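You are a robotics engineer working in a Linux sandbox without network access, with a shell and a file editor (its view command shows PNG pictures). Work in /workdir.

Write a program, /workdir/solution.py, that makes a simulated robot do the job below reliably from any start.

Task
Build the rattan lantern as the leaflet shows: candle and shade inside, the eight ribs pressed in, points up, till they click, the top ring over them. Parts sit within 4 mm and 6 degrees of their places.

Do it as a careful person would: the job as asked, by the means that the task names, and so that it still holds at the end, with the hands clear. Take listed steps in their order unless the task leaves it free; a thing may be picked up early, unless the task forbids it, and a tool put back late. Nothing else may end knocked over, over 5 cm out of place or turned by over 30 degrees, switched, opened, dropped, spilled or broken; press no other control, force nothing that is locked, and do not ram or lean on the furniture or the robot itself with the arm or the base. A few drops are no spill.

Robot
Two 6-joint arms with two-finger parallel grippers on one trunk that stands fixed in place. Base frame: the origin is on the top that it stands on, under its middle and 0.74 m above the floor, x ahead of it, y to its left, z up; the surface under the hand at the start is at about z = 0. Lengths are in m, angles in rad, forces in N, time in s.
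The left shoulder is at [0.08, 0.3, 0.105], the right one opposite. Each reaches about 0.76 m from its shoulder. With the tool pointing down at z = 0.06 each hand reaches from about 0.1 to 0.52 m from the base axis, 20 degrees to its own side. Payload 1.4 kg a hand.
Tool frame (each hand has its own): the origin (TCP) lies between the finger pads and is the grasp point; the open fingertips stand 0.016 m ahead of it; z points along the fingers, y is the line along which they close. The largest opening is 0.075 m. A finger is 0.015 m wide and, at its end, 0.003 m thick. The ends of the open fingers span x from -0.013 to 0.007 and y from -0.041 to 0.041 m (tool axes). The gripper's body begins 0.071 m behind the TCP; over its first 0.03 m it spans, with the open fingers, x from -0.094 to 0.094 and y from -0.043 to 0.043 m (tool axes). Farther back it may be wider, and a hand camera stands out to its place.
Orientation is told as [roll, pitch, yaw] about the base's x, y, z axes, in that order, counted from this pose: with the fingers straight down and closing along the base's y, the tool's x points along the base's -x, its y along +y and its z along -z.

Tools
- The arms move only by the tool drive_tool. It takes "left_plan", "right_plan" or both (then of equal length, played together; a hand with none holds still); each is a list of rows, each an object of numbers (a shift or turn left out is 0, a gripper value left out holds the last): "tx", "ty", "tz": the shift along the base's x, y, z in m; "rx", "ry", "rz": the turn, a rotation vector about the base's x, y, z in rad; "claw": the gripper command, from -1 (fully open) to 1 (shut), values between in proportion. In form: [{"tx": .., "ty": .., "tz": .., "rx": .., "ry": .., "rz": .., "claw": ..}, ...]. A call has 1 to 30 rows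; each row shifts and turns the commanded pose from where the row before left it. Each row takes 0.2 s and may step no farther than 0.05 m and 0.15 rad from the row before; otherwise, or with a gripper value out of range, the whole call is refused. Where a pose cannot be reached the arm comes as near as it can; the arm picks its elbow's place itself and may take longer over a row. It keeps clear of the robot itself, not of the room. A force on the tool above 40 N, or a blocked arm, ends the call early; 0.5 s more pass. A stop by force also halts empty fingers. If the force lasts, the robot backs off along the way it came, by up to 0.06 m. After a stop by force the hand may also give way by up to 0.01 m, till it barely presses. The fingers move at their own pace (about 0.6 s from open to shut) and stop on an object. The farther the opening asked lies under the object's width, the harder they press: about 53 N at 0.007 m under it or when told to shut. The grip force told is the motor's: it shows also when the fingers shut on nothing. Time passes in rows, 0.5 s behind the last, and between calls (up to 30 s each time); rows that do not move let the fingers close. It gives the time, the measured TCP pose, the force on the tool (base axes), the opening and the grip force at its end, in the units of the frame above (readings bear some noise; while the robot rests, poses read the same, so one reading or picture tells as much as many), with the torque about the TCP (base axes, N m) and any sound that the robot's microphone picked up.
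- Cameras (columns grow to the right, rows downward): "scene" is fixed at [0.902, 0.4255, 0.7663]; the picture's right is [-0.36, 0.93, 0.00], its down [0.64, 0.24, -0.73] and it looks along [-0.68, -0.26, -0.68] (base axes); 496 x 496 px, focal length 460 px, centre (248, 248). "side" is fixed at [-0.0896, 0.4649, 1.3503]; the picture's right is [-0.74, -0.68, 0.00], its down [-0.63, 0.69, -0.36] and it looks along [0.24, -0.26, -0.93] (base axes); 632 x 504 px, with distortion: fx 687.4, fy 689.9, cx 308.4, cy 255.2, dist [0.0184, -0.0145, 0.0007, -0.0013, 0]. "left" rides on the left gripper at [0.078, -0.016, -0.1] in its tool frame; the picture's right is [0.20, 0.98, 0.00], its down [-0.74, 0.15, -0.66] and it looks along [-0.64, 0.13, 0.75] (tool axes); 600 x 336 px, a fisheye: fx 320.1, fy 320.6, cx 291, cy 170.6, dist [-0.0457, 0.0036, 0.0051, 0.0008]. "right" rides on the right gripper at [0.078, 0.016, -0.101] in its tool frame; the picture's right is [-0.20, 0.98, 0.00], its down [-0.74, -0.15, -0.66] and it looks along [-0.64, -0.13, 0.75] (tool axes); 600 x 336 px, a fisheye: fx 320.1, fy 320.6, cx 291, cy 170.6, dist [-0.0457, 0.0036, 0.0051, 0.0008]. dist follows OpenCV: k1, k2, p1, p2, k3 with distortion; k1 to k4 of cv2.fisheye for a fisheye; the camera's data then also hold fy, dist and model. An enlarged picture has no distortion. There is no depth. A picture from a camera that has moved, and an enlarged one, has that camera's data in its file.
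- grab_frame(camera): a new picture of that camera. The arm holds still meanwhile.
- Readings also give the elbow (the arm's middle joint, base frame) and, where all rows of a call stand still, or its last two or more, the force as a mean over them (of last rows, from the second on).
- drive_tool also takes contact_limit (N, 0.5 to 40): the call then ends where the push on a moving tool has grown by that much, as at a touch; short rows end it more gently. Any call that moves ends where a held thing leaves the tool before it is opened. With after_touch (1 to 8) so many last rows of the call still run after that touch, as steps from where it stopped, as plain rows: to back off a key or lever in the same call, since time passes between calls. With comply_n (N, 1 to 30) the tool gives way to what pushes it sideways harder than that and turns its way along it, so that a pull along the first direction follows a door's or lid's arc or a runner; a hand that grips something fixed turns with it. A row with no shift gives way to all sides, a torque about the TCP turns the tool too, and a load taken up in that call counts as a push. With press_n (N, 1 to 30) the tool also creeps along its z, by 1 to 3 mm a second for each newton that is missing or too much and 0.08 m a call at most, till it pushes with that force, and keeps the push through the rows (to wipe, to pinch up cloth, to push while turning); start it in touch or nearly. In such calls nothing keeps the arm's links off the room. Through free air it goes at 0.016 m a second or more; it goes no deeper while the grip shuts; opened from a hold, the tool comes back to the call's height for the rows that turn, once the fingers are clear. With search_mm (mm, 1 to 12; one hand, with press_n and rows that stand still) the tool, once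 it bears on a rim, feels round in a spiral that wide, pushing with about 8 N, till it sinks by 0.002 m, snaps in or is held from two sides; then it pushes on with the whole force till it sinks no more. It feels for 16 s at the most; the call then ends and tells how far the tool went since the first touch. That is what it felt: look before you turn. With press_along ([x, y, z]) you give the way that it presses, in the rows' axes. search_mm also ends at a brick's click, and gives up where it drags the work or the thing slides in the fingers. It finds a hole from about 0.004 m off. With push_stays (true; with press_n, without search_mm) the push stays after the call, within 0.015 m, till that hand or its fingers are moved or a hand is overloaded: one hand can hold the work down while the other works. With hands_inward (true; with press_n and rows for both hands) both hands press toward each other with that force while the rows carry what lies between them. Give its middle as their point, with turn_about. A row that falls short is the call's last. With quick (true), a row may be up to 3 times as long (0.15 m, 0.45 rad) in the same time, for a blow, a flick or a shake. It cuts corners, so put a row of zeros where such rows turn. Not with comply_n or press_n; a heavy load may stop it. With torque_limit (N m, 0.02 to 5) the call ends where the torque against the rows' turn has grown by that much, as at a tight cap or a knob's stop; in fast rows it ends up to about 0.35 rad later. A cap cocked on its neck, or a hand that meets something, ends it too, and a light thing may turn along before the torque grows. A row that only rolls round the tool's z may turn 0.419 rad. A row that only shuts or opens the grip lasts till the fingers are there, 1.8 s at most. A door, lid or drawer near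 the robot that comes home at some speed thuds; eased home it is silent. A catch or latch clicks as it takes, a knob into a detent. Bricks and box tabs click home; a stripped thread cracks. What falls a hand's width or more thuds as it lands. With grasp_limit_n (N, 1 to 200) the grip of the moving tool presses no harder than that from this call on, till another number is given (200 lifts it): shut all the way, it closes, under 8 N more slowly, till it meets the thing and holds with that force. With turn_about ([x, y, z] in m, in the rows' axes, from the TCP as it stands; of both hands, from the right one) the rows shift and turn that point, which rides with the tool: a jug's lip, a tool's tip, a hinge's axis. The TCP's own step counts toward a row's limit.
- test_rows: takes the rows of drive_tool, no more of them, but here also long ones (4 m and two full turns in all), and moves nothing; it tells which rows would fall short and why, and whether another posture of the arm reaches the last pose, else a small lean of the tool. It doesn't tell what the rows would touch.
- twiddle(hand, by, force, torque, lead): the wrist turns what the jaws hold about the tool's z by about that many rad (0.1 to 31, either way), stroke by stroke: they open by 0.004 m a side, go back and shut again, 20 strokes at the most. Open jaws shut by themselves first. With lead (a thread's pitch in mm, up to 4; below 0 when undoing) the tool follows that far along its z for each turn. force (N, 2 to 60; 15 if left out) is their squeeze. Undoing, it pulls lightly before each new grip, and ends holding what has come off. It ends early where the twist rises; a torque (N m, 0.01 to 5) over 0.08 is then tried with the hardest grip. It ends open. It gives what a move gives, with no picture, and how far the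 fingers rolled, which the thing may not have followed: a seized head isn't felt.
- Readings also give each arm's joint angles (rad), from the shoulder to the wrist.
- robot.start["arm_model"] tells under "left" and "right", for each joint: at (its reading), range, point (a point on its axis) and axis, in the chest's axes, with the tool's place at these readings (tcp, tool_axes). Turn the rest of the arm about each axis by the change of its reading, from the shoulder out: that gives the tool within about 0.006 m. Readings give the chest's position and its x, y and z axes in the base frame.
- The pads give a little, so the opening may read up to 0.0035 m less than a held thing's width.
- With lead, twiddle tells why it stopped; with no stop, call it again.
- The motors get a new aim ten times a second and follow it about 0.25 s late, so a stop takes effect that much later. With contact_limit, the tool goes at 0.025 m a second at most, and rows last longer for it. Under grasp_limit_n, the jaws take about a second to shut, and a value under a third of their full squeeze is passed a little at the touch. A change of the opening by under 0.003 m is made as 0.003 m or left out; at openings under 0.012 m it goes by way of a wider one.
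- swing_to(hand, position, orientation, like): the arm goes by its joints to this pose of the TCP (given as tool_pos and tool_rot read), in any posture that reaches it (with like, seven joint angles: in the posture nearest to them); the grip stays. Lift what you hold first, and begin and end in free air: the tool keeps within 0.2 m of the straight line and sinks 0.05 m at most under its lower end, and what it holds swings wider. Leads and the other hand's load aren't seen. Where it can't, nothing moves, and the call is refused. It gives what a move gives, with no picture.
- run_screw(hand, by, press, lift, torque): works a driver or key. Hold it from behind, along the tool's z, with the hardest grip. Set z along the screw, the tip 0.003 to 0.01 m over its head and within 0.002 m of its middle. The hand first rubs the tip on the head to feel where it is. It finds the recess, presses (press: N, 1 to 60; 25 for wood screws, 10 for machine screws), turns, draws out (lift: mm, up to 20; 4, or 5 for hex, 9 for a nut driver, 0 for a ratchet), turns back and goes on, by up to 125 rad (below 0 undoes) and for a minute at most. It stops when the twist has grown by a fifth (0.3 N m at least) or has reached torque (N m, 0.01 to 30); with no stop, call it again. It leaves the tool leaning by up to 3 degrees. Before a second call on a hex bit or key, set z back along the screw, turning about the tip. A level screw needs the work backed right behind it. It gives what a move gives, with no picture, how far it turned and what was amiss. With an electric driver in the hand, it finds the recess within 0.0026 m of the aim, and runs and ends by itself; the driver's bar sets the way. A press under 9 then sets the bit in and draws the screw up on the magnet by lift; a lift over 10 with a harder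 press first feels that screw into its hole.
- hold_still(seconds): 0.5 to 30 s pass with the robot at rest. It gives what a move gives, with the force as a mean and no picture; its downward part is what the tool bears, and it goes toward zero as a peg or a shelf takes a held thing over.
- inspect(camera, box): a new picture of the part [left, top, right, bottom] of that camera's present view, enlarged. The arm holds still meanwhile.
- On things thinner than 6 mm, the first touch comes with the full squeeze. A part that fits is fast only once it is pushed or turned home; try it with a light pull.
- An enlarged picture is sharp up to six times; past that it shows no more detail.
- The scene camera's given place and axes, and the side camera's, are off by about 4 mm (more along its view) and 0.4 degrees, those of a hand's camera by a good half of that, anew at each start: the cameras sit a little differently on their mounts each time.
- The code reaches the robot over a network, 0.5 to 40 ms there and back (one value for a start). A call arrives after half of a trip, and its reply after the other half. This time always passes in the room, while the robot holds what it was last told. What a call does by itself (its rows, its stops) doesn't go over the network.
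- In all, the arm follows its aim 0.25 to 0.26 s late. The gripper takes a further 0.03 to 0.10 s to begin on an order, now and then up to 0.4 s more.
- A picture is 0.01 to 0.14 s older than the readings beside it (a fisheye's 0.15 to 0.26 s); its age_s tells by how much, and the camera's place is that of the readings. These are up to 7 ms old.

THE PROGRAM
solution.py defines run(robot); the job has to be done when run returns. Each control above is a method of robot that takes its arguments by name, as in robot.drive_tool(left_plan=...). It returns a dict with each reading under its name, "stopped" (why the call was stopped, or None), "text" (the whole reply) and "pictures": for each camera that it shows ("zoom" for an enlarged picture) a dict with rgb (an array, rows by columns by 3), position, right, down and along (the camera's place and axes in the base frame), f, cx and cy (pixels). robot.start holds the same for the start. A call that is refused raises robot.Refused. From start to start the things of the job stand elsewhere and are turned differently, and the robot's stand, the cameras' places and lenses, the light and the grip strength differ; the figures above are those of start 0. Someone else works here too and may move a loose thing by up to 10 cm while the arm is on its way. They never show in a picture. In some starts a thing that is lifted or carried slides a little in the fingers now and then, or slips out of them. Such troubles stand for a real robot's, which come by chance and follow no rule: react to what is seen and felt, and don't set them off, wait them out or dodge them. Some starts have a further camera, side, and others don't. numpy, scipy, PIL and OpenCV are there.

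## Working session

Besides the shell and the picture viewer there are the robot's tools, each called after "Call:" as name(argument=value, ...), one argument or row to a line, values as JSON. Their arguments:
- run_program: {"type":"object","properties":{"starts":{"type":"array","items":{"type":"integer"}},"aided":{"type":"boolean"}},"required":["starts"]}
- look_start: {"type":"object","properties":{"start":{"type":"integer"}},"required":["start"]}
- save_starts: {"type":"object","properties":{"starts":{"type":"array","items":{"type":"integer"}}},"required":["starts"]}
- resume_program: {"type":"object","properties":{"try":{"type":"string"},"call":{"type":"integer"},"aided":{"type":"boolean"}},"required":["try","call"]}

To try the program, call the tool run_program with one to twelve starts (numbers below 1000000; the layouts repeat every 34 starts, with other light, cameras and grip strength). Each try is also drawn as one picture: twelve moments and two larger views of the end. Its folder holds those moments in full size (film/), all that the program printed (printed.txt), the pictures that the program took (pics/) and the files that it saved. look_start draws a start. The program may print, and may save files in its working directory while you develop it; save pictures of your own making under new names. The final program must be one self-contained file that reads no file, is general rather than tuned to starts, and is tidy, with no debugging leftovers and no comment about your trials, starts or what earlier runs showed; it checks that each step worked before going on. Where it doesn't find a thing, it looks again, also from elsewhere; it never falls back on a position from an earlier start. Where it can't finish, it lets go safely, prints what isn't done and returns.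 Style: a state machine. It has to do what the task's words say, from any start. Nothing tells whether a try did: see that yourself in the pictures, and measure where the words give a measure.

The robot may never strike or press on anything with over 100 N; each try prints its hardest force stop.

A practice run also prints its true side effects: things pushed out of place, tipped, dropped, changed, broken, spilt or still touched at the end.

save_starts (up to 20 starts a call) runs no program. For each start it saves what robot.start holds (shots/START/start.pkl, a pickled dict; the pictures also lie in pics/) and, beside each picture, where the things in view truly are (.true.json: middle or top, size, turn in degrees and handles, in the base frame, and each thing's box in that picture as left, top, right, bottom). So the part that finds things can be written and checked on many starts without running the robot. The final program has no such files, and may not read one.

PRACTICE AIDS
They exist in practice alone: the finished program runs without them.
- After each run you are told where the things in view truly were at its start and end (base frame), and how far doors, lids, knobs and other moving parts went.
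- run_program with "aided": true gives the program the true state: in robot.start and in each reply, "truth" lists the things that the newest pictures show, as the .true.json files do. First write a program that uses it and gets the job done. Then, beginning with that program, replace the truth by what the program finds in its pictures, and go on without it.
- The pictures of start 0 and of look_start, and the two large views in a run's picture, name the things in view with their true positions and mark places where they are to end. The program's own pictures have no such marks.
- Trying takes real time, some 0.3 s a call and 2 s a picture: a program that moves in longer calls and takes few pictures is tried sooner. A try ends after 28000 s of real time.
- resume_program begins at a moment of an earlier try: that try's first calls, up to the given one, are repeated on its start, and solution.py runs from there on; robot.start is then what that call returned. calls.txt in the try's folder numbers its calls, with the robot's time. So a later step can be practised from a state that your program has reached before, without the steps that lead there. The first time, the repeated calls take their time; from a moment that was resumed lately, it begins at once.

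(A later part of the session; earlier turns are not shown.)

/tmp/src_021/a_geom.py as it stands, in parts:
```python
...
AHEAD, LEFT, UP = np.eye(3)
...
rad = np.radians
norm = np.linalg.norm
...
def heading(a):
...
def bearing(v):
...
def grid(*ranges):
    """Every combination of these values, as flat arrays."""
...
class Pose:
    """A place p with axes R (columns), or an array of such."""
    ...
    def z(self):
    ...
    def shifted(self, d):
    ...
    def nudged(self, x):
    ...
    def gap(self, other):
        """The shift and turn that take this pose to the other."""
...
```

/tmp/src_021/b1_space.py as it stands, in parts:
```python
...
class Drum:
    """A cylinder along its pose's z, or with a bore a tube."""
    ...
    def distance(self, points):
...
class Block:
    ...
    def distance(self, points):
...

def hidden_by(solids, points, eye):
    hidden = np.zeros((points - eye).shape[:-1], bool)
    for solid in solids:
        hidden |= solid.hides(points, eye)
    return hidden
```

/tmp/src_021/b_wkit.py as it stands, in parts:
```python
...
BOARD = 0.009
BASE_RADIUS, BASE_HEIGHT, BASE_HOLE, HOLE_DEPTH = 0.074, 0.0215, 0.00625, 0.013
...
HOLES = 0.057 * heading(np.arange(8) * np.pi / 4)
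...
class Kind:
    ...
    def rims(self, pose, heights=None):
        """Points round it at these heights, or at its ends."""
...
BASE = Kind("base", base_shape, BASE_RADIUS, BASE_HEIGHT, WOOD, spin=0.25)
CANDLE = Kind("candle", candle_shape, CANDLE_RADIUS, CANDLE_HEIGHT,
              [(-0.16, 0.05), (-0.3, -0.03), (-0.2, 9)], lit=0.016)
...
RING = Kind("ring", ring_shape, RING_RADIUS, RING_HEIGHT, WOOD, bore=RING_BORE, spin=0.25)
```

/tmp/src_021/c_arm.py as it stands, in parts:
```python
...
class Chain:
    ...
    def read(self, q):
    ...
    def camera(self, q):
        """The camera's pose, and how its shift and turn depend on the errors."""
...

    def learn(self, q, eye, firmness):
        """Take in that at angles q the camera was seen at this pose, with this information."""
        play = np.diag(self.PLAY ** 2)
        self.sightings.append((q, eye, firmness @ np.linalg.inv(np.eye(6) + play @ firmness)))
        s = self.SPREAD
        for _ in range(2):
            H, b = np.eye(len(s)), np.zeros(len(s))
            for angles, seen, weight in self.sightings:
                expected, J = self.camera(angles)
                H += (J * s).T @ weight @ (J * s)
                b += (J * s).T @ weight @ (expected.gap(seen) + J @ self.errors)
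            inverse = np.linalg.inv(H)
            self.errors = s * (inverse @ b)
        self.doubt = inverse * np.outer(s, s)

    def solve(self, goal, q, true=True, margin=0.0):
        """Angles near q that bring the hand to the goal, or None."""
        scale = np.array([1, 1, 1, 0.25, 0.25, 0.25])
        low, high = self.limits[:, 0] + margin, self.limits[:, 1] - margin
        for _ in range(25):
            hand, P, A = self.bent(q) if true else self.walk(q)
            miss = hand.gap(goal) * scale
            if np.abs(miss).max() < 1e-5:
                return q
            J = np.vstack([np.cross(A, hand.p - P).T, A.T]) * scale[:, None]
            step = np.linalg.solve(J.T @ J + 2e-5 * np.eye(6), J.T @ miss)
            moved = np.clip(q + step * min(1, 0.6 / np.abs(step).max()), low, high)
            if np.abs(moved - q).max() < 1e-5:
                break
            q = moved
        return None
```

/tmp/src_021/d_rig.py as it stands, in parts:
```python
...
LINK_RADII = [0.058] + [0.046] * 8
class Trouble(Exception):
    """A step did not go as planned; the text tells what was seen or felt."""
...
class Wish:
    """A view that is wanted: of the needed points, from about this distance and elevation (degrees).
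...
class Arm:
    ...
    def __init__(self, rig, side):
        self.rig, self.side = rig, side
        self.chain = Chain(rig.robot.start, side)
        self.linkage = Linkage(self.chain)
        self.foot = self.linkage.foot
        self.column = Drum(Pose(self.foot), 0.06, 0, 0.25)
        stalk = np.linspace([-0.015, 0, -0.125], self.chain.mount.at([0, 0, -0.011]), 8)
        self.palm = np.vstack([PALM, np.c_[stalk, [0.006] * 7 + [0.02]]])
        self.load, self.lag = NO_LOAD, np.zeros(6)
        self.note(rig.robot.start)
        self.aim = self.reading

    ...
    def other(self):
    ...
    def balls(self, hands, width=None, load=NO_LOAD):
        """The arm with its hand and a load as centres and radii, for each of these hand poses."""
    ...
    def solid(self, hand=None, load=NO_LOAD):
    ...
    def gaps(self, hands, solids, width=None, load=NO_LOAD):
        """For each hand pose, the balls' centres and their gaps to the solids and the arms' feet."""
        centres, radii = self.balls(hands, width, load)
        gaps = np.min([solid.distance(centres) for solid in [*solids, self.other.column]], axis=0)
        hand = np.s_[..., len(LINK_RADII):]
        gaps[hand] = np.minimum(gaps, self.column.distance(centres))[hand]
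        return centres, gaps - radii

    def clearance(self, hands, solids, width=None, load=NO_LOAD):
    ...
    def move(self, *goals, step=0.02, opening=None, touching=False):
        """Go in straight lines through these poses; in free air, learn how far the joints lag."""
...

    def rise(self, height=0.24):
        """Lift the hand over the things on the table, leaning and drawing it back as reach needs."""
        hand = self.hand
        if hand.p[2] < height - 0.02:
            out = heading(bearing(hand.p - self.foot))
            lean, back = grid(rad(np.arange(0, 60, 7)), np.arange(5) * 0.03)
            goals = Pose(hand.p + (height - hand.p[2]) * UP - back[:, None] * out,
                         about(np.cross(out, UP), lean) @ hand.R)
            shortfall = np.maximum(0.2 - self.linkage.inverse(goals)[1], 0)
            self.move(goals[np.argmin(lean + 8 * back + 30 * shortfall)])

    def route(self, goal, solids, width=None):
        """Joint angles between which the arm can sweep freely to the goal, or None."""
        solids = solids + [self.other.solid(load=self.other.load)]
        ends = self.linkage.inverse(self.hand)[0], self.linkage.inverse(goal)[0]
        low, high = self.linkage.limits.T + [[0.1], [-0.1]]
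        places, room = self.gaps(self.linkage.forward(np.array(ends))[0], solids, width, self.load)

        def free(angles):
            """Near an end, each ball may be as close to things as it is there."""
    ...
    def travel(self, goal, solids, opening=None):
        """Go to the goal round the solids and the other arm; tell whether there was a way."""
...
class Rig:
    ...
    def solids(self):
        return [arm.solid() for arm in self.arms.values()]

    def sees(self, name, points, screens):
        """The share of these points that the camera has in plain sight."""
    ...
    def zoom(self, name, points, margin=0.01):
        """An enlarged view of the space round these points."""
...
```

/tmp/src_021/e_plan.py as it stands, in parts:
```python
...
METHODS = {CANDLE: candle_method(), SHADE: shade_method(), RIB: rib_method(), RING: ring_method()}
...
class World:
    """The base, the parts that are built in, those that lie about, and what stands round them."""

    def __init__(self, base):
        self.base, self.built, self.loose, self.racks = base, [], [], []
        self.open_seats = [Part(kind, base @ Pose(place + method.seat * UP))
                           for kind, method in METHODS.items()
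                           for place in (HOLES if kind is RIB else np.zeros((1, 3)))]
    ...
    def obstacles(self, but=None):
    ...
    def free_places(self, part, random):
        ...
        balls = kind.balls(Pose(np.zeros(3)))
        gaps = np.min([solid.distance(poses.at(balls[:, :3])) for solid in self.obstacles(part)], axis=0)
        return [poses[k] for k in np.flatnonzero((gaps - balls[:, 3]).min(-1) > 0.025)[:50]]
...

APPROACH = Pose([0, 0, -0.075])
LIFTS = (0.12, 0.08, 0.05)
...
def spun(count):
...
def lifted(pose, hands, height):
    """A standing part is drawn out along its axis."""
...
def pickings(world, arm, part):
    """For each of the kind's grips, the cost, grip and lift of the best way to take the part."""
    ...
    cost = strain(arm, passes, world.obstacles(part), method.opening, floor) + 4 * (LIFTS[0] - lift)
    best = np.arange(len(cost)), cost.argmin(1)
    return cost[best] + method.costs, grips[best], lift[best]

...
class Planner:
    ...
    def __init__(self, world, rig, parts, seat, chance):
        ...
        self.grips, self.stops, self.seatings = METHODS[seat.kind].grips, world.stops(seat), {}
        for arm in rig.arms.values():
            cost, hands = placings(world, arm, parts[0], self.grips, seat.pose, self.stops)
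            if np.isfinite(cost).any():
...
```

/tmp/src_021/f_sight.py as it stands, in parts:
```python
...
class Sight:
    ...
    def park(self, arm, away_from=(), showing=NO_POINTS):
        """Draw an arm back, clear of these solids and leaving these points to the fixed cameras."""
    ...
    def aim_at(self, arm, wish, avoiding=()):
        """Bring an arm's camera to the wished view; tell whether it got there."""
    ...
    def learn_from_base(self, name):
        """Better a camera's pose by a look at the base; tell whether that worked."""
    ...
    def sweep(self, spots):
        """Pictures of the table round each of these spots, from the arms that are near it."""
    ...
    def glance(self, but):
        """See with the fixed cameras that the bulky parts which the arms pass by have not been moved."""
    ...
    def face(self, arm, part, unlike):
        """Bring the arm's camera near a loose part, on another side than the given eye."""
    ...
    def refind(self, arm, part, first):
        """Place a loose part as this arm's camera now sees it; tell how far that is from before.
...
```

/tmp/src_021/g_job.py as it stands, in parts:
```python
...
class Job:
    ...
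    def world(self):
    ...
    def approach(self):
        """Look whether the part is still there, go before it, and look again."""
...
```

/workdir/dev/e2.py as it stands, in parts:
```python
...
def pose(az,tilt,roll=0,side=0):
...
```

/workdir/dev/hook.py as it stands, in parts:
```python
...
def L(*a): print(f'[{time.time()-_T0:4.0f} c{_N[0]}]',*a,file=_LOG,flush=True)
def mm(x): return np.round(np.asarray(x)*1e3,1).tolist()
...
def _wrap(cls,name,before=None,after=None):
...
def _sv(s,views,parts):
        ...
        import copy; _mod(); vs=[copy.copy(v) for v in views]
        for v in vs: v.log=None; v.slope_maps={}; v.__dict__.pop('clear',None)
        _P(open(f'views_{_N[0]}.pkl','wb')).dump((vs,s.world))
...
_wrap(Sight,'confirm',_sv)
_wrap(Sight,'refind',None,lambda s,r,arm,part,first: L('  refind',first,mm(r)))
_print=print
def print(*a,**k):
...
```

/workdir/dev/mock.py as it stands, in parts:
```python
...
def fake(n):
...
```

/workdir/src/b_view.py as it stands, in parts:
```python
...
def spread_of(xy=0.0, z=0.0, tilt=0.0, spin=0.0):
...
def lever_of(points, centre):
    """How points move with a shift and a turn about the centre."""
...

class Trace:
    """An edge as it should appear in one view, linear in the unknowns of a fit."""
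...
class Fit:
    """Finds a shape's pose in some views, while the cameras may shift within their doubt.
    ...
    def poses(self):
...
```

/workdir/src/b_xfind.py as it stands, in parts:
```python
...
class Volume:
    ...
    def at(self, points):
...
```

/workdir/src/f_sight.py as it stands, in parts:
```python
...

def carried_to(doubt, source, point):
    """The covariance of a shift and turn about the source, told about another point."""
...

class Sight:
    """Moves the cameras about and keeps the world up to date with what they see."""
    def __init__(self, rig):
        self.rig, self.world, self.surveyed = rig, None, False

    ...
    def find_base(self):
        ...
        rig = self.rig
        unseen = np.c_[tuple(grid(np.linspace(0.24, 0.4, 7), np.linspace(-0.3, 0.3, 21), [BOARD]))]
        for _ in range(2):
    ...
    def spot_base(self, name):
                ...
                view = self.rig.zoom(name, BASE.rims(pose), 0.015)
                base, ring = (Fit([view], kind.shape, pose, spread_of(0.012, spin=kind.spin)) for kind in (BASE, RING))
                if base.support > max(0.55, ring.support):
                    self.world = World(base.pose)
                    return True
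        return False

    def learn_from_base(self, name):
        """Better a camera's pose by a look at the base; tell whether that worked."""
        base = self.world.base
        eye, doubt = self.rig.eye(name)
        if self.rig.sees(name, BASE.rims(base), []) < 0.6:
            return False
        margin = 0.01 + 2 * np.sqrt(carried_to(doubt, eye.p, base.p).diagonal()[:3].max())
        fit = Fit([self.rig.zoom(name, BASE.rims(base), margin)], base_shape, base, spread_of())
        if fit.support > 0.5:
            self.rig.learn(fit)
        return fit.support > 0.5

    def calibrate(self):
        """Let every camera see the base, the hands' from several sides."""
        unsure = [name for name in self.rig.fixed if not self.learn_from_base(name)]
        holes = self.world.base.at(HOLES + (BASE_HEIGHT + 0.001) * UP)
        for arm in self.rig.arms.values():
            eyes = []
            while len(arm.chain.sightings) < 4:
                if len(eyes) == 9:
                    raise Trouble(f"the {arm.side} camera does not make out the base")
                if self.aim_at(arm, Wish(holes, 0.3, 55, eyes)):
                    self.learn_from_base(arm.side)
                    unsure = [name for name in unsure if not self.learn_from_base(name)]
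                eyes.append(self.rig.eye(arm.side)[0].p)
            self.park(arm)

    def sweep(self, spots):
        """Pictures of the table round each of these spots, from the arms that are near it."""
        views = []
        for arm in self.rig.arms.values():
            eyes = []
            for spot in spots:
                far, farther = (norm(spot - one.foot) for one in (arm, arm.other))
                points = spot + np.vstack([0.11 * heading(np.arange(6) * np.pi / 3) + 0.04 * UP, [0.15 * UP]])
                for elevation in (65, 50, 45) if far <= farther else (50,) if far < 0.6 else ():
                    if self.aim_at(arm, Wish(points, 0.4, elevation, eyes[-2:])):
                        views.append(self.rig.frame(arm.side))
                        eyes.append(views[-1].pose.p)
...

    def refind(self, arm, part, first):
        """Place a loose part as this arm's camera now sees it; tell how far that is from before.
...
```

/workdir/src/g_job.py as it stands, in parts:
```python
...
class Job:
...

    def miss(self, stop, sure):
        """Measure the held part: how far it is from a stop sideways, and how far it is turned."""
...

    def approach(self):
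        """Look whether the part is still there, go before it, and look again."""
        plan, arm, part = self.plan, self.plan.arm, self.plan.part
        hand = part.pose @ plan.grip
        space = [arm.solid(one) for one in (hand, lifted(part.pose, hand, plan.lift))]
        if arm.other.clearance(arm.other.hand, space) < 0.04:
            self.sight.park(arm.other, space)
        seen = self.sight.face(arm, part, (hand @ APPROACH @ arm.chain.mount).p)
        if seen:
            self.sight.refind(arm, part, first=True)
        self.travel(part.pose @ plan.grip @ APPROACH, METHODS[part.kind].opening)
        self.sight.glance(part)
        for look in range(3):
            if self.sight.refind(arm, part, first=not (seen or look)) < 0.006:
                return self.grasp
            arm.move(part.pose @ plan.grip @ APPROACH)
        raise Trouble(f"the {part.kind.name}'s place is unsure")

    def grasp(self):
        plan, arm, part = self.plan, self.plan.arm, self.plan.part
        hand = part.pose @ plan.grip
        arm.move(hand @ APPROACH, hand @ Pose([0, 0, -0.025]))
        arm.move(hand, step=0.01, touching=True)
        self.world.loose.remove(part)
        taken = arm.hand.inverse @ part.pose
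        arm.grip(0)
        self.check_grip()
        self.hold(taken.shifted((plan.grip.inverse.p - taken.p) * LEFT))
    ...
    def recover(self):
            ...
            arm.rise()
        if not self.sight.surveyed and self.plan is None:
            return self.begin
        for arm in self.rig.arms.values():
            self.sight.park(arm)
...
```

View /workdir/v/a.png

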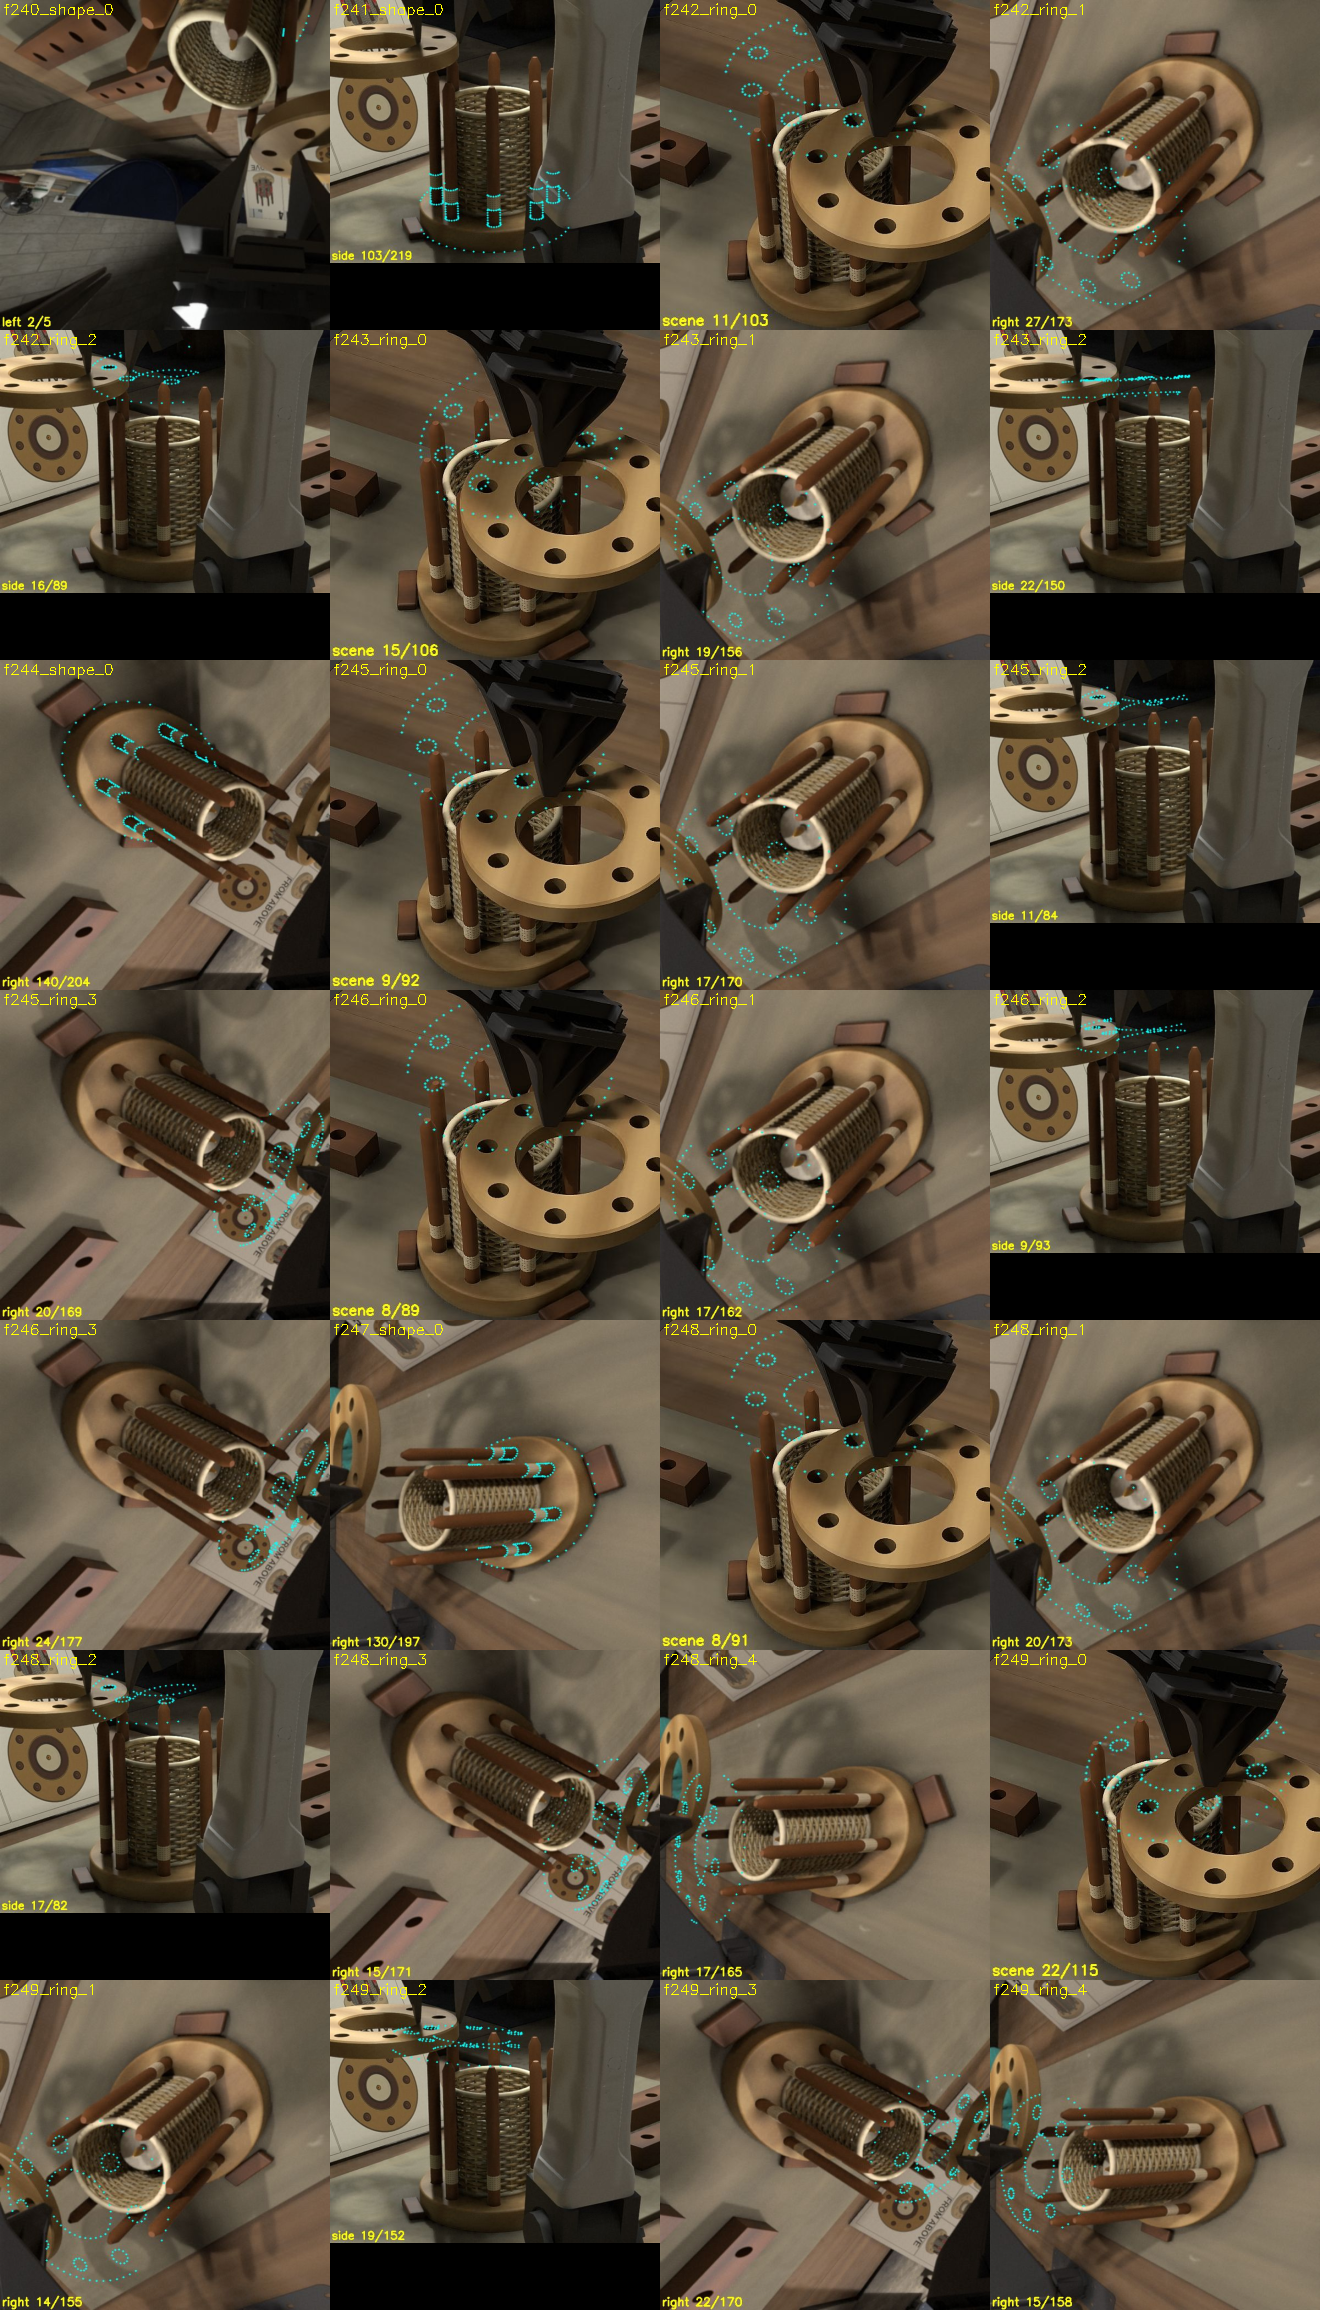

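```bash
cd /workdir && grep -l "not where\|has been moved\|not in the fingers" runs/*/log.txt; for r in 021_start64 019_start35; do grep -B14 -A1 "PRINT" runs/$r/log.txt | cut -c1-190 | head -48; echo ======; done
```

```text
runs/018_start9/log.txt
runs/019_start35/log.txt
runs/021_start36/log.txt
runs/021_start64/log.txt
[ 594 c399]    mv r err [-0.1, -0.2, 0.1] lag [-8.8, -3.4, -1.8, 2.7, -12.7, -4.3] F [0.5, 0.2, 1.2] 
[ 595 c400]    mv r err [-0.1, 0.1, 0.6] lag [-8.8, -3.4, -1.8, 2.7, -12.7, -4.3] F [-0.3, 0.1, 0.7]  part rtz [0.3, 0.2, 5.6]
[ 595 c400] STATE press rib right w10.4
[ 598 c404]    !! right snap None [-1.0, -0.4, 15.5] 
[ 600 c405]    mv r err [2.2, 1.3, 3.6] lag [-8.8, -3.4, -1.8, 2.7, -12.7, -4.3] F [-2.0, -1.9, 1.3]  part rtz [4.0, -1.2, -1.9]
[ 600 c405] STATE release rib right w10.4
[ 600 c407]    mv r err [0.5, 1.1, -0.1] lag [-7.5, -5.5, 0.2, 4.0, -8.5, -1.8] F [-1.2, -2.0, -1.8] 
[ 600 c407] STATE check rib right w28.4
[ 600 c407] STATE choose 
[ 600 c407]   plan c1.0 left part [387.2, 344.3, 10.0] lean 30 lift 0.12 goal [0.0, 0.0, 126.5] seat True q [18.0, -10.0, 109.0, 51.0, 84.0, -11.0]
[ 600 c407] STATE approach ring left w3.1
[ 603 c409]    tr l True to [393.0, 450.6, 79.2] err [-1.0, -1.2, 2.2]
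[ 604 c410]    f236 ring 0.09 le17/183 at [389.3, 345.5, 16.6] d [2.2, 1.2, 6.6] tilt [-0.1, 0.4] sd [0.6, 1.4, 0.7, 4.1]
[ 604 c410]    f237 ring 0.14 le26/187 at [397.6, 322.8, 16.1] d [10.4, -21.4, 6.2] tilt [-1.0, -3.7] sd [1.1, 1.7, 0.7, 4.2]
[ 604 c410] PRINT approach: the ring is not where it was seen
[ 604 c410] STATE recover ring left w3.1
--
[ 625 c428]   refind False 1.8
[ 625 c428] STATE grasp ring left w57.8
[ 626 c429]    mv l err [-0.9, -1.1, 3.0] lag [0.4, 8.5, -1.3, -4.1, 2.2, -4.1] F [0.7, -0.2, 0.6] 
[ 626 c430]    mv l err [-0.9, -0.8, 0.4] lag [0.4, 8.5, -1.3, -4.1, 2.2, -4.1] F [-0.8, 0.1, 1.0] 
[ 628 c432]    !! left None stopped in row 9 (left hand): the held thing left the tool; the commanded pose is now the measured one [-0.3, 0.3, -0.3] t: 682.6
left_tool_pos: [0.3987, 0.4636, 0.1336]
left_tool_rot: [-0.042, -0.541, 0.602]
left_force: [-0.3, 0.3, -0.3]
left_torque: [-0.02, -0.02, -0.01]
left_grip_width: 0.0
left_grip_force: 44.6
left_joint angles: [-0.45, 0.066, 0.0, 1.768, 0.764, 1.607, 0.131]
left_elbow: [0.094, 0.3161, 0.3679]
r
[ 628 c432] PRINT grasp: the left arm stopped: stopped in row 9 (left hand): the held thing left the tool; the commanded pose is now the measured one
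[ 628 c432] STATE recover ring left w0.0
--
[ 665 c471]    mv l err [-0.0, 1.0, -0.2] lag [4.5, 6.5, -13.2, -0.2, 9.0, 2.1] F [0.3, 0.5, -0.5] 
[ 666 c472]    mv l err [0.5, 0.2, 0.6] lag [4.5, 6.5, -13.2, -0.2, 9.0, 2.1] F [-0.4, -0.5, -0.8]  part rtz [0.2, 0.4, 1.1]
[ 666 c472] STATE release ring left w37.8
[ 667 c474]    mv l err [1.9, -1.9, 1.3] lag [2.8, 4.5, -10.1, 5.1, 6.1, 2.0] F [-0.2, 1.1, -1.1] 
[ 667 c474] STATE check ring left w53.8
[ 667 c475]    f266 shape 0.79 sc159/201 eye 9.6 15.8
[ 668 c476]    f267 shape 0.72 ri146/203 eye 8.0 22.0
[ 669 c477]    f268 shape 0.10 le3/3 eye 0.9 1.3
[ 669 c478]    f269 shape 0.66 si76/115 eye 8.5 18.0
[ 670 c478]    f270 ring 0.64 sc102/136 ri69/131 si13/21 at [320.4, 148.7, 135.9] d [0.1, -0.9, 0.4] tilt [-0.1, -0.1] sd [0.2, 0.2, 0.1, 1.6]
[ 670 c478] STATE choose 
[ 670 c478] STATE finish ring left w53.8
[ 671 c479]    tr l True to [250.7, 410.2, 280.0] err [0.9, 1.8, -1.2]
[ 672 c480]    tr r True to [250.7, -409.8, 280.0] err [-1.8, -0.0, -0.3]
======
[  99 c64]   refind True 5.4
[ 100 c65]    tr l True to [134.3, 186.2, 99.0] err [-0.2, 0.1, 0.5]
[ 101 c66]    f35 candle 0.76 le56/74 at [175.0, 190.7, 21.6] d [4.4, -0.1, -2.8] tilt [-57.3, -1.4] sd [0.4, 0.4, 0.5, 80.1]
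[ 101 c66]    f36 candle 0.78 le57/74 at [175.2, 190.7, 21.5] d [4.6, -0.1, -2.8] tilt [-57.3, -1.3] sd [0.4, 0.4, 0.6, 85.2]
[ 101 c66]   refind False 5.1
[ 101 c66] STATE grasp candle left w74.9
[ 102 c67]    mv l err [-2.0, -0.6, -0.0] lag [-7.0, 2.4, -1.7, -1.4, 0.4, -8.0] F [-0.4, 0.2, 1.6] 
[ 102 c68]    mv l err [-0.7, 0.2, 0.9] lag [-7.0, 2.4, -1.7, -1.4, 0.4, -8.0] F [-0.3, -0.3, -0.2] 
[ 103 c70]    mv l err [2.0, 0.2, -1.3] lag [0.8, -2.8, -2.6, 3.5, 2.3, 0.9] F [-0.2, 0.2, -2.0] 
[ 103 c70] STATE carry candle left w44.2
[ 105 c71]    tr l True to [256.5, 299.9, 82.9] err [-1.2, -0.2, -1.3]
[ 105 c71] STATE lay_aside candle left w44.2
[ 106 c72]    mv l err [-1.5, 0.3, 0.2] lag [0.0, 0.0, 0.0, 0.0, 0.0, 0.0] F [-0.3, 0.3, -0.8]  part rtz [-1.5, 0.4, -0.8]
[ 106 c74]    mv l err [-0.6, 0.2, -1.2] lag [1.5, -0.7, -3.2, 1.9, 0.5, 1.4] F [-0.1, -0.4, -1.2] 
[ 106 c74] PRINT The candle is laid down, to be taken anew.
[ 106 c74] STATE choose 
--
[ 131 c99] STATE release candle left w44.5
[ 132 c101]    mv l err [-0.7, -1.3, 0.1] lag [-3.0, 3.5, -7.8, 7.3, -3.0, -1.7] F [-1.3, 0.3, -0.8] 
[ 132 c101] STATE check candle left w62.4
[ 133 c102]    f56 shape 0.94 sc103/110 eye 1.1 1.3
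[ 133 c103]    f57 shape 0.90 ri142/158 eye 1.3 1.7
[ 134 c104]    f58 shape 0.85 le130/153 eye 4.2 14.6
[ 135 c105]    f59 shape 0.93 si117/126 eye 1.9 1.4
[ 135 c105]    f60 candle 0.75 sc19/31 ri55/66 le28/51 si55/62 at [320.2, 153.7, 31.0] d [-0.3, -0.2, 0.5] tilt [-0.2, -0.4] sd [0.1, 0.2, 0.2, 3.6]
[ 135 c105] STATE choose 
[ 135 c105]   plan c0.5 left part [245.3, 498.9, 9.5] lean 40 lift 0.12 goal [-0.0, -0.0, 21.5] seat True q [40.0, -20.0, 127.0, 34.0, 96.0, 7.0]
[ 135 c105] STATE approach shade left w62.4
[ 139 c107]    tr l True to [260.5, 616.3, 148.0] err [0.2, 0.4, 0.5]
[ 139 c108]    f61 shade 0.22 le27/122 at [251.3, 502.4, 10.1] d [6.0, 3.5, 0.5] tilt [0.4, -0.7] sd [1.7, 1.8, 1.7, 8.3]
[ 139 c108]    f62 shade 0.21 le25/123 at [264.5, 517.5, 9.2] d [19.3, 18.6, -0.3] tilt [2.7, -3.0] sd [2.2, 1.8, 1.5, 12.9]
[ 139 c108] PRINT approach: the shade is not where it was seen
[ 139 c108] STATE recover shade left w4.8
--
[ 436 c406]   miss rtz [-0.4, -0.0, -0.6] turn 0.5
[ 436 c406] STATE insert ring left w36.8
[ 437 c407]    mv l err [0.1, 1.1, -0.2] lag [-5.7, -0.8, 1.3, -11.3, -5.7, -6.5] F [2.1, -0.3, -0.7]  part rtz [-0.7, 1.0, 0.3]
[ 437 c407] STATE release ring left w36.8
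[ 438 c409]    mv l err [2.8, 0.1, 0.6] lag [-2.6, -0.9, 1.1, -5.0, -7.2, -3.3] F [-0.4, 0.4, -1.2] 
[ 438 c409] STATE check ring left w53.8
[ 439 c410]    f239 shape 0.73 sc145/200 eye 11.1 18.3
[ 440 c411]    f240 shape 0.74 ri149/202 eye 5.5 21.1
[ 440 c412]    f241 shape 0.00 le0/0 eye 0.0 0.0
[ 441 c412]    f242 ring 0.59 sc87/135 ri61/117 at [320.7, 154.9, 135.6] d [0.1, 0.9, 0.1] tilt [-0.0, -0.1] sd [0.2, 0.2, 0.2, 2.1]
[ 441 c412] STATE choose 
[ 441 c412] STATE finish ring left w53.8
[ 442 c413]    tr l True to [250.4, 410.1, 280.0] err [0.3, 0.7, 1.7]
[ 443 c414]    tr r True to [250.4, -409.9, 280.0] err [1.3, -4.5, -0.9]
======
```

```bash
cd /workdir && cat > /tmp/ed.py <<'E'
def sub(path,a,b):
    path='/workdir/src/'+path; s=open(path).read(); assert s.count(a)==1,(path,s.count(a),a); open(path,'w').write(s.replace(a,b))
def between(path,a,b,new):
    path='/workdir/src/'+path; s=open(path).read(); i=s.index(a); j=s.index(b,i); open(path,'w').write(s[:i]+new+s[j:])
E
python3 - <<'E'
exec(open('/tmp/ed.py').read())
# body
sub('d_rig.py',"        self.column = Drum(Pose(self.foot), 0.06, 0, 0.25)\n",
"""        self.column = Drum(Pose(self.foot), 0.06, 0, 0.25)
        self.plinth = Block(Pose(self.foot), [-0.052, -0.118, 0], [0.052, 0.118, 0.064])
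""")
between('d_rig.py',"        gaps = np.min([solid.distance(centres) for solid in [*solids, self.other.column]]","        return centres, gaps - radii",
"""        gaps = nearest([*solids, self.other.column, self.other.plinth], centres)
        hand = np.s_[..., len(LINK_RADII):]
        gaps[hand] = np.minimum(gaps, nearest([self.column, self.plinth], centres))[hand]
""")
sub('b1_space.py',"def hidden_by(","""def nearest(solids, points):
    return np.min([solid.distance(points) for solid in solids], axis=0)


def hidden_by(""")
sub('e_plan.py',"np.min([solid.distance(poses.at(balls[:, :3])) for solid in self.obstacles(part)], axis=0)","nearest(self.obstacles(part), poses.at(balls[:, :3]))")
sub('d_rig.py',"return [arm.solid() for arm in self.arms.values()]","return [solid for arm in self.arms.values() for solid in (arm.solid(), arm.column)]")
between('d_rig.py',"    def rise(","    def route(",'''    def rise(self, height=0.24):
        """Lift the hand over the things on the table, leaning and shifting it as its reach needs."""
        hand = self.hand
        if hand.p[2] < height - 0.02:
            out = heading(bearing(hand.p - self.foot))
            lean, back, short = grid(rad(np.arange(-21, 60, 7)), np.arange(-2, 5) * 0.03, np.arange(4) / 4)
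            steps = np.hstack([np.outer((1 - short) * (height - hand.p[2]), UP) - np.outer(back, out),
                               np.outer(lean, np.cross(out, UP))])
            rooms = [self.linkage.inverse(hand.nudged(share * steps))[1] for share in (0.5, 1)]
            shortfall = np.maximum([[0.1], [0.2]] - np.array(rooms), 0).sum(0)
            with suppress(Trouble):
                self.move(hand.nudged(steps[np.argmin(abs(lean) + 8 * abs(back) + 8 * short + 30 * shortfall)]))

''')
# base settling
sub('b_view.py','''class Trace:''','''def carrier(source, point):
    """Tells a shift and turn about the source as one about the point."""
    return np.vstack([lever_of(point[None], source)[0], np.eye(6)[3:]])


def carried_to(doubt, source, point):
    return carrier(source, point) @ doubt @ carrier(source, point).T


class Trace:''')
between('f_sight.py',"def carried_to(","class Sight:","")
between('c_arm.py',"    def learn(","    def solve(",'''    def learn(self, q, eye, firmness):
        """Take in that at angles q the camera was seen at this pose, with this information."""
        play = np.diag(self.PLAY ** 2)
        self.sightings.append((q, eye, firmness @ np.linalg.inv(np.eye(6) + play @ firmness)))
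        self.fit_errors()

    def fit_errors(self):
        s = self.SPREAD
        for _ in range(2):
            H, b = np.eye(len(s)), np.zeros(len(s))
            for angles, seen, weight in self.sightings:
                expected, J = self.camera(angles)
                H += (J * s).T @ weight @ (J * s)
                b += (J * s).T @ weight @ (expected.gap(seen) + J @ self.errors)
            inverse = np.linalg.inv(H)
            self.errors = s * (inverse @ b)
        self.doubt = inverse * np.outer(s, s)

    def pull_on(self, landmark):
        """How firmly the sightings hold the landmark that they rest on, and whither they pull it."""
        firmness = pull = coupling = 0
        for angles, seen, weight in self.sightings:
            expected, J = self.camera(angles)
            lever = carrier(landmark.p, seen.p)
            firmness += lever.T @ weight @ lever
            pull += lever.T @ weight @ seen.gap(expected)
            coupling += J.T @ weight @ lever
        return firmness - coupling.T @ self.doubt @ coupling, pull

    def follow(self, motion):
        """Move the sightings along with their landmark."""
        self.sightings = [(angles, motion @ seen, weight) for angles, seen, weight in self.sightings]
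        self.fit_errors()

''')
sub('f_sight.py',"self.rig, self.world, self.surveyed = rig, None, False","self.rig, self.world, self.base_doubt = rig, None, None\n        self.calibrated = self.surveyed = False")
between('f_sight.py',"        unseen = np.c_[","        for arm in rig.arms.values():\n            for inward",'''        middle = np.c_[tuple(grid(np.linspace(0.24, 0.4, 7), np.linspace(-0.3, 0.3, 21), [BOARD]))]
        for arm in rig.arms.values():
            self.park(arm, showing=middle)
        if any(map(self.spot_base, rig.fixed)):
            return
''')
sub('f_sight.py',"""                base, ring = (Fit([view], kind.shape, pose, spread_of(0.012, spin=kind.spin)) for kind in (BASE, RING))
                if base.support > max(0.55, ring.support):
                    self.world = World(base.pose)
""","""                base, ring = (Fit([view], kind.shape, pose, spread_of(0.012, spin=kind.spin))
                              for kind in (BASE, RING))
                if base.support > max(0.55, ring.support):
                    self.world, self.base_doubt = World(base.pose), base.doubt
""")
between('f_sight.py',"    def learn_from_base(","    def sweep(",'''    def learn_from_base(self, name):
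        """Better a camera's pose by a look at the base, if that shows well."""
        base = self.world.base
        eye, doubt = self.rig.eye(name)
        if self.rig.sees(name, BASE.rims(base), []) > 0.4:
            margin = 0.01 + 2 * np.sqrt(carried_to(doubt, eye.p, base.p).diagonal()[:3].max())
            fit = Fit([self.rig.zoom(name, BASE.rims(base), margin)], base_shape, base, spread_of())
            if fit.seen.sum() > max(0.5 * fit.expected.sum(), 70):
                self.rig.learn(fit)

    def calibrate(self):
        """Let every camera see the base, the hands' from several sides."""
        base = self.world.base
        holes = base.at(HOLES + (BASE_HEIGHT + 0.001) * UP)
        for arm in self.rig.arms.values():
            eyes = []
            while len(arm.chain.sightings) < 4:
                if len(eyes) == 9:
                    raise Trouble(f"the {arm.side} camera does not make out the base")
                if self.aim_at(arm, Wish(holes, 0.3, 55, eyes)):
                    self.learn_from_base(arm.side)
                eyes.append(self.rig.eye(arm.side)[0].p)
            self.park(arm, showing=BASE.rims(base))
        self.settle_base()
        for name in self.rig.fixed:
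            self.learn_from_base(name)
        self.calibrated = True

    def settle_base(self):
        """Shift and turn the base to where it best agrees with what both arms have seen."""
        base, chains = self.world.base, [arm.chain for arm in self.rig.arms.values()]
        firmness, pull = map(sum, zip(*(chain.pull_on(base) for chain in chains)))
        step = self.base_doubt @ np.linalg.solve(np.eye(6) + firmness @ self.base_doubt, pull)
        self.world = World(base.nudged(step))
        for chain in chains:
            chain.follow(self.world.base @ base.inverse)

''')
sub('g_job.py',"""        if not self.sight.surveyed and self.plan is None:
            return self.begin
""","""        if not self.sight.calibrated:
            return self.begin
""")
# shunning
sub('e_plan.py',"self.base, self.built, self.loose, self.racks = base, [], [], []","self.base, self.built, self.loose, self.racks, self.tried = base, [], [], [], []")
sub('e_plan.py','''    """The base, the parts that are built in, those that lie about, and what stands round them."""''',
'''    """The base, the parts that are built in, those that lie about, and what stands round them.

    tried lists the hand poses with which a part was to be taken; a second try had better differ.
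    """''')
sub('e_plan.py',"""    best = np.arange(len(cost)), cost.argmin(1)
    return cost[best] + method.costs""","""    for old in world.tried:
        cost += 2 * np.exp(-(norm(hands.p - old.p, axis=-1) / 0.02) ** 2
                           - (norm(hands.R - old.R, axis=(-2, -1)) / 0.5) ** 2)
    best = np.arange(len(cost)), cost.argmin(1)
    return cost[best] + method.costs""")
between('g_job.py',"    def approach(","        taken = arm.hand.inverse",'''    def approach(self):
        """Look whether the part is still there, and go before it."""
        plan, arm, part = self.plan, self.plan.arm, self.plan.part
        hand = part.pose @ plan.grip
        self.world.tried.append(hand)
        space = [arm.solid(one) for one in (hand, lifted(part.pose, hand, plan.lift))]
        if arm.other.clearance(arm.other.hand, space) < 0.04:
            self.sight.park(arm.other, space)
        seen = self.sight.face(arm, part, (hand @ APPROACH @ arm.chain.mount).p)
        if seen:
            self.sight.refind(arm, part, first=True)
        self.travel(part.pose @ plan.grip @ APPROACH, METHODS[part.kind].opening)
        self.sight.glance(part)
        self.home_in(APPROACH, first=not seen)
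        return self.grasp

    def grasp(self):
        """Go round the part, seeing on the way that it is still there; take it and lift it."""
        plan, arm, part = self.plan, self.plan.arm, self.plan.part
        arm.move(part.pose @ plan.grip @ APPROACH, part.pose @ plan.grip @ NEAR)
        self.home_in(NEAR)
        hand = part.pose @ plan.grip
        arm.move(hand, step=0.01, touching=True)
        if self.sight.refind(arm, part) > 0.008:
            raise Trouble(f"the {part.kind.name} has shifted")
        self.world.loose.remove(part)
''')
sub('g_job.py','''    def miss(self''','''    def home_in(self, stand_off, first=False):
        """Look at the part to be taken, and keep at this stand-off from it till the looks agree."""
        plan, part = self.plan, self.plan.part
        for look in range(3):
            if self.sight.refind(plan.arm, part, first and not look) < 0.006:
                return
            plan.arm.move(part.pose @ plan.grip @ stand_off)
        raise Trouble(f"the {part.kind.name}'s place is unsure")

    def miss(self''')
sub('e_plan.py',"APPROACH = Pose([0, 0, -0.075])","APPROACH, NEAR = Pose([0, 0, -0.075]), Pose([0, 0, -0.03])")
sub('f_sight.py',"def refind(self, arm, part, first):","def refind(self, arm, part, first=False):")
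E
sed -i 's/lambda s,r,arm,part,first: /lambda s,r,arm,part,first=False: /; s/v.log=None; v.slope_maps={};/v.log=None;/' dev/hook.py
cat >> dev/hook.py <<'E'

_wrap(Sight,'settle_base',lambda s: L('base before',mm(s.world.base.p),np.degrees(bearing(s.world.base.R[:,0])).round(2),mm(np.sqrt(s.base_doubt.diagonal()))),lambda s,r: L('base after',mm(s.world.base.p),np.degrees(bearing(s.world.base.R[:,0])).round(2)))
E
N=2 python3 dev/mock.py 1 8 9 15 18 29 2>&1 | cut -c1-200
```

```text
== 1
candlel c4.5 from [-0.14  0.03] hole  108 lean 90 lift 0.08 q5,6 [ 0. 43.] [-3. 41.] gap 20 25 vias 0 t 0.8 0.0 ASIDE [0.28 0.29 0.03] [-0.75 -0.66  0.  ]
candlel c2.0 from [-0.04  0.14] hole    0 lean 60 lift 0.12 q5,6 [ 30. -88.] [ 0. -0.] gap 13 15 vias 3 t 0.1 0.1 
shade l c0.5 from [-0.08  0.34] hole -135 lean 40 lift 0.12 q5,6 [7. 8.] [-6. -7.] gap 63 25 vias 1 t 0.1 0.2 
== 8
no arm can take the candle as it lies
== 9
candler c0.8 from [-0.12  0.09] hole    0 lean 45 lift 0.12 q5,6 [1. 1.] [ 0. -0.] gap 24 13 vias 0 t 0.1 0.0 
shade l c0.5 from [-0.02  0.35] hole   75 lean 40 lift 0.12 q5,6 [-2. -2.] [6. 7.] gap 86 25 vias 1 t 0.1 0.2 
== 15
candlel c2.4 from [-0.16  0.1 ] hole    0 lean 0 lift 0.05 q5,6 [ 0. 29.] [ 0. -0.] gap 10 12 vias 0 t 0.1 0.0 
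shade l c0.6 from [-0.1   0.33] hole -120 lean 30 lift 0.12 q5,6 [13. 24.] [5. 8.] gap 75 24 vias 1 t 0.1 0.4 
== 18
candlel c1.6 from [-0.16  0.08] hole    0 lean 0 lift 0.05 q5,6 [ 0. 35.] [ 0. -0.] gap 21 12 vias 0 t 0.1 0.0 
shade l c0.5 from [-0.05  0.43] hole   75 lean 40 lift 0.12 q5,6 [-1. -1.] [6. 7.] gap 86 25 vias 2 t 0.1 0.4 
== 29
candler c1.8 from [-0.16  0.18] hole    0 lean 45 lift 0.05 q5,6 [-40. -56.] [-6. -6.] gap 15 13 vias 2 t 0.1 0.1 
shade l c1.1 from [-0.11  0.31] hole -135 lean 30 lift 0.08 q5,6 [21. 41.] [3. 6.] gap 42 24 vias 1 t 0.1 0.3 
```

```bash
cd /workdir && cat > dev/t17.py <<'E'
__name__='x'
exec(open('/workdir/dev/mock.py').read())
J=fake(8); W=J.world; a=J.rig.arms['left']; part=[p for p in W.loose if p.kind is CANDLE][0]
print(part.pose.p,part.pose.z)
m=METHODS[CANDLE]
print(pickings(W,a,part)[0])
grips=spun(m.spins)@m.grips[:,None]; hands=part.pose@grips
for i in range(len(m.grips.p)):
    for j in range(m.spins):
        h=hands[i,j]
        if h.z[2]<-0.7:
            rooms=[a.linkage.inverse(x)[1] for x in (h,h@APPROACH,h.shifted(.05*UP))]
            if min(rooms)>0:
                c,r=a.balls(h,.075)
                print(i,j,h.z,h.R[:,0],np.round(rooms,2),'plinth',round(1e3*(a.plinth.distance(c[9:])-r[9:]).min()),'col',round(1e3*(a.column.distance(c[9:])-r[9:]).min()),'obs',[round(1e3*(s.distance(c)-r).min()) for s in W.obstacles(part) if (s.distance(c)-r).min()<.03])
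E
python3 dev/t17.py | cut -c1-200
```

```text
[0.17 0.44 0.02] [-1.  0.  0.]
[2.54 3.49  inf  inf  inf  inf  inf  inf  inf  inf  inf  inf  inf]
0 0 [-0. -0. -1.] [-1.  0.  0.] [0.59 0.27 0.37] plinth 14 col 44 obs []
0 1 [-0.   -0.26 -0.97] [-1.  0.  0.] [0.45 0.14 0.23] plinth 15 col 59 obs []
0 21 [ 0.    0.71 -0.71] [-1.  0.  0.] [0.21 0.26 0.39] plinth 4 col -27 obs []
0 22 [ 0.    0.5  -0.87] [-1.  0.  0.] [0.31 0.34 0.49] plinth 14 col -8 obs []
0 23 [ 0.    0.26 -0.97] [-1.  0.  0.] [0.44 0.35 0.49] plinth 14 col 16 obs []
1 0 [ 0.26 -0.   -0.97] [-0.97  0.   -0.26] [0.5  0.28 0.41] plinth 5 col 40 obs []
1 1 [ 0.26 -0.25 -0.93] [-0.97 -0.07 -0.25] [0.48 0.15 0.26] plinth 6 col 53 obs []
1 2 [ 0.26 -0.48 -0.84] [-0.97 -0.13 -0.22] [0.31 0.   0.1 ] plinth 9 col 61 obs []
1 22 [ 0.26  0.48 -0.84] [-0.97  0.13 -0.22] [0.2  0.35 0.4 ] plinth -1 col -7 obs []
1 23 [ 0.26  0.25 -0.93] [-0.97  0.07 -0.25] [0.35 0.37 0.54] plinth 0 col 25 obs []
2 0 [ 0.5  -0.   -0.87] [-0.87  0.   -0.5 ] [0.45 0.2  0.4 ] plinth -8 col 33 obs []
2 1 [ 0.5  -0.22 -0.84] [-0.87 -0.13 -0.48] [0.48 0.11 0.25] plinth -2 col 45 obs []
2 22 [ 0.5   0.43 -0.75] [-0.87  0.25 -0.43] [0.14 0.13 0.34] plinth -17 col -35 obs [-9]
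2 23 [ 0.5   0.22 -0.84] [-0.87  0.13 -0.48] [0.28 0.24 0.48] plinth -15 col 6 obs [17]
9 12 [ 0.71 -0.   -0.71] [ 0.71 -0.    0.71] [0.4  0.23 0.35] plinth -37 col 20 obs []
10 11 [ 0.5   0.22 -0.84] [ 0.87 -0.13  0.48] [0.25 0.25 0.41] plinth -38 col 15 obs []
10 12 [ 0.5  -0.   -0.87] [ 0.87 -0.    0.5 ] [0.39 0.23 0.36] plinth -36 col 20 obs []
10 13 [ 0.5  -0.22 -0.84] [0.87 0.13 0.48] [0.5  0.15 0.25] plinth -29 col 26 obs []
10 14 [ 0.5  -0.43 -0.75] [0.87 0.25 0.43] [0.36 0.05 0.13] plinth -19 col 35 obs []
11 10 [ 0.26  0.48 -0.84] [ 0.97 -0.13  0.22] [0.11 0.14 0.32] plinth -42 col -30 obs [15]
11 11 [ 0.26  0.25 -0.93] [ 0.97 -0.07  0.25] [0.26 0.26 0.45] plinth -33 col 8 obs []
11 12 [ 0.26 -0.   -0.97] [ 0.97 -0.    0.26] [0.41 0.23 0.35] plinth -26 col 20 obs []
11 13 [ 0.26 -0.25 -0.93] [0.97 0.07 0.25] [0.46 0.14 0.22] plinth -16 col 31 obs []
11 14 [ 0.26 -0.48 -0.84] [0.97 0.13 0.22] [0.31 0.02 0.09] plinth -12 col 44 obs []
12 11 [ 0.    0.26 -0.97] [ 1. -0. -0.] [0.2  0.13 0.2 ] plinth -27 col 6 obs [30]
12 12 [-0. -0. -1.] [ 1. -0. -0.] [0.28 0.2  0.28] plinth -14 col 20 obs []
12 13 [-0.   -0.26 -0.97] [ 1. -0. -0.] [0.33 0.1  0.17] plinth -13 col 36 obs [25]
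```

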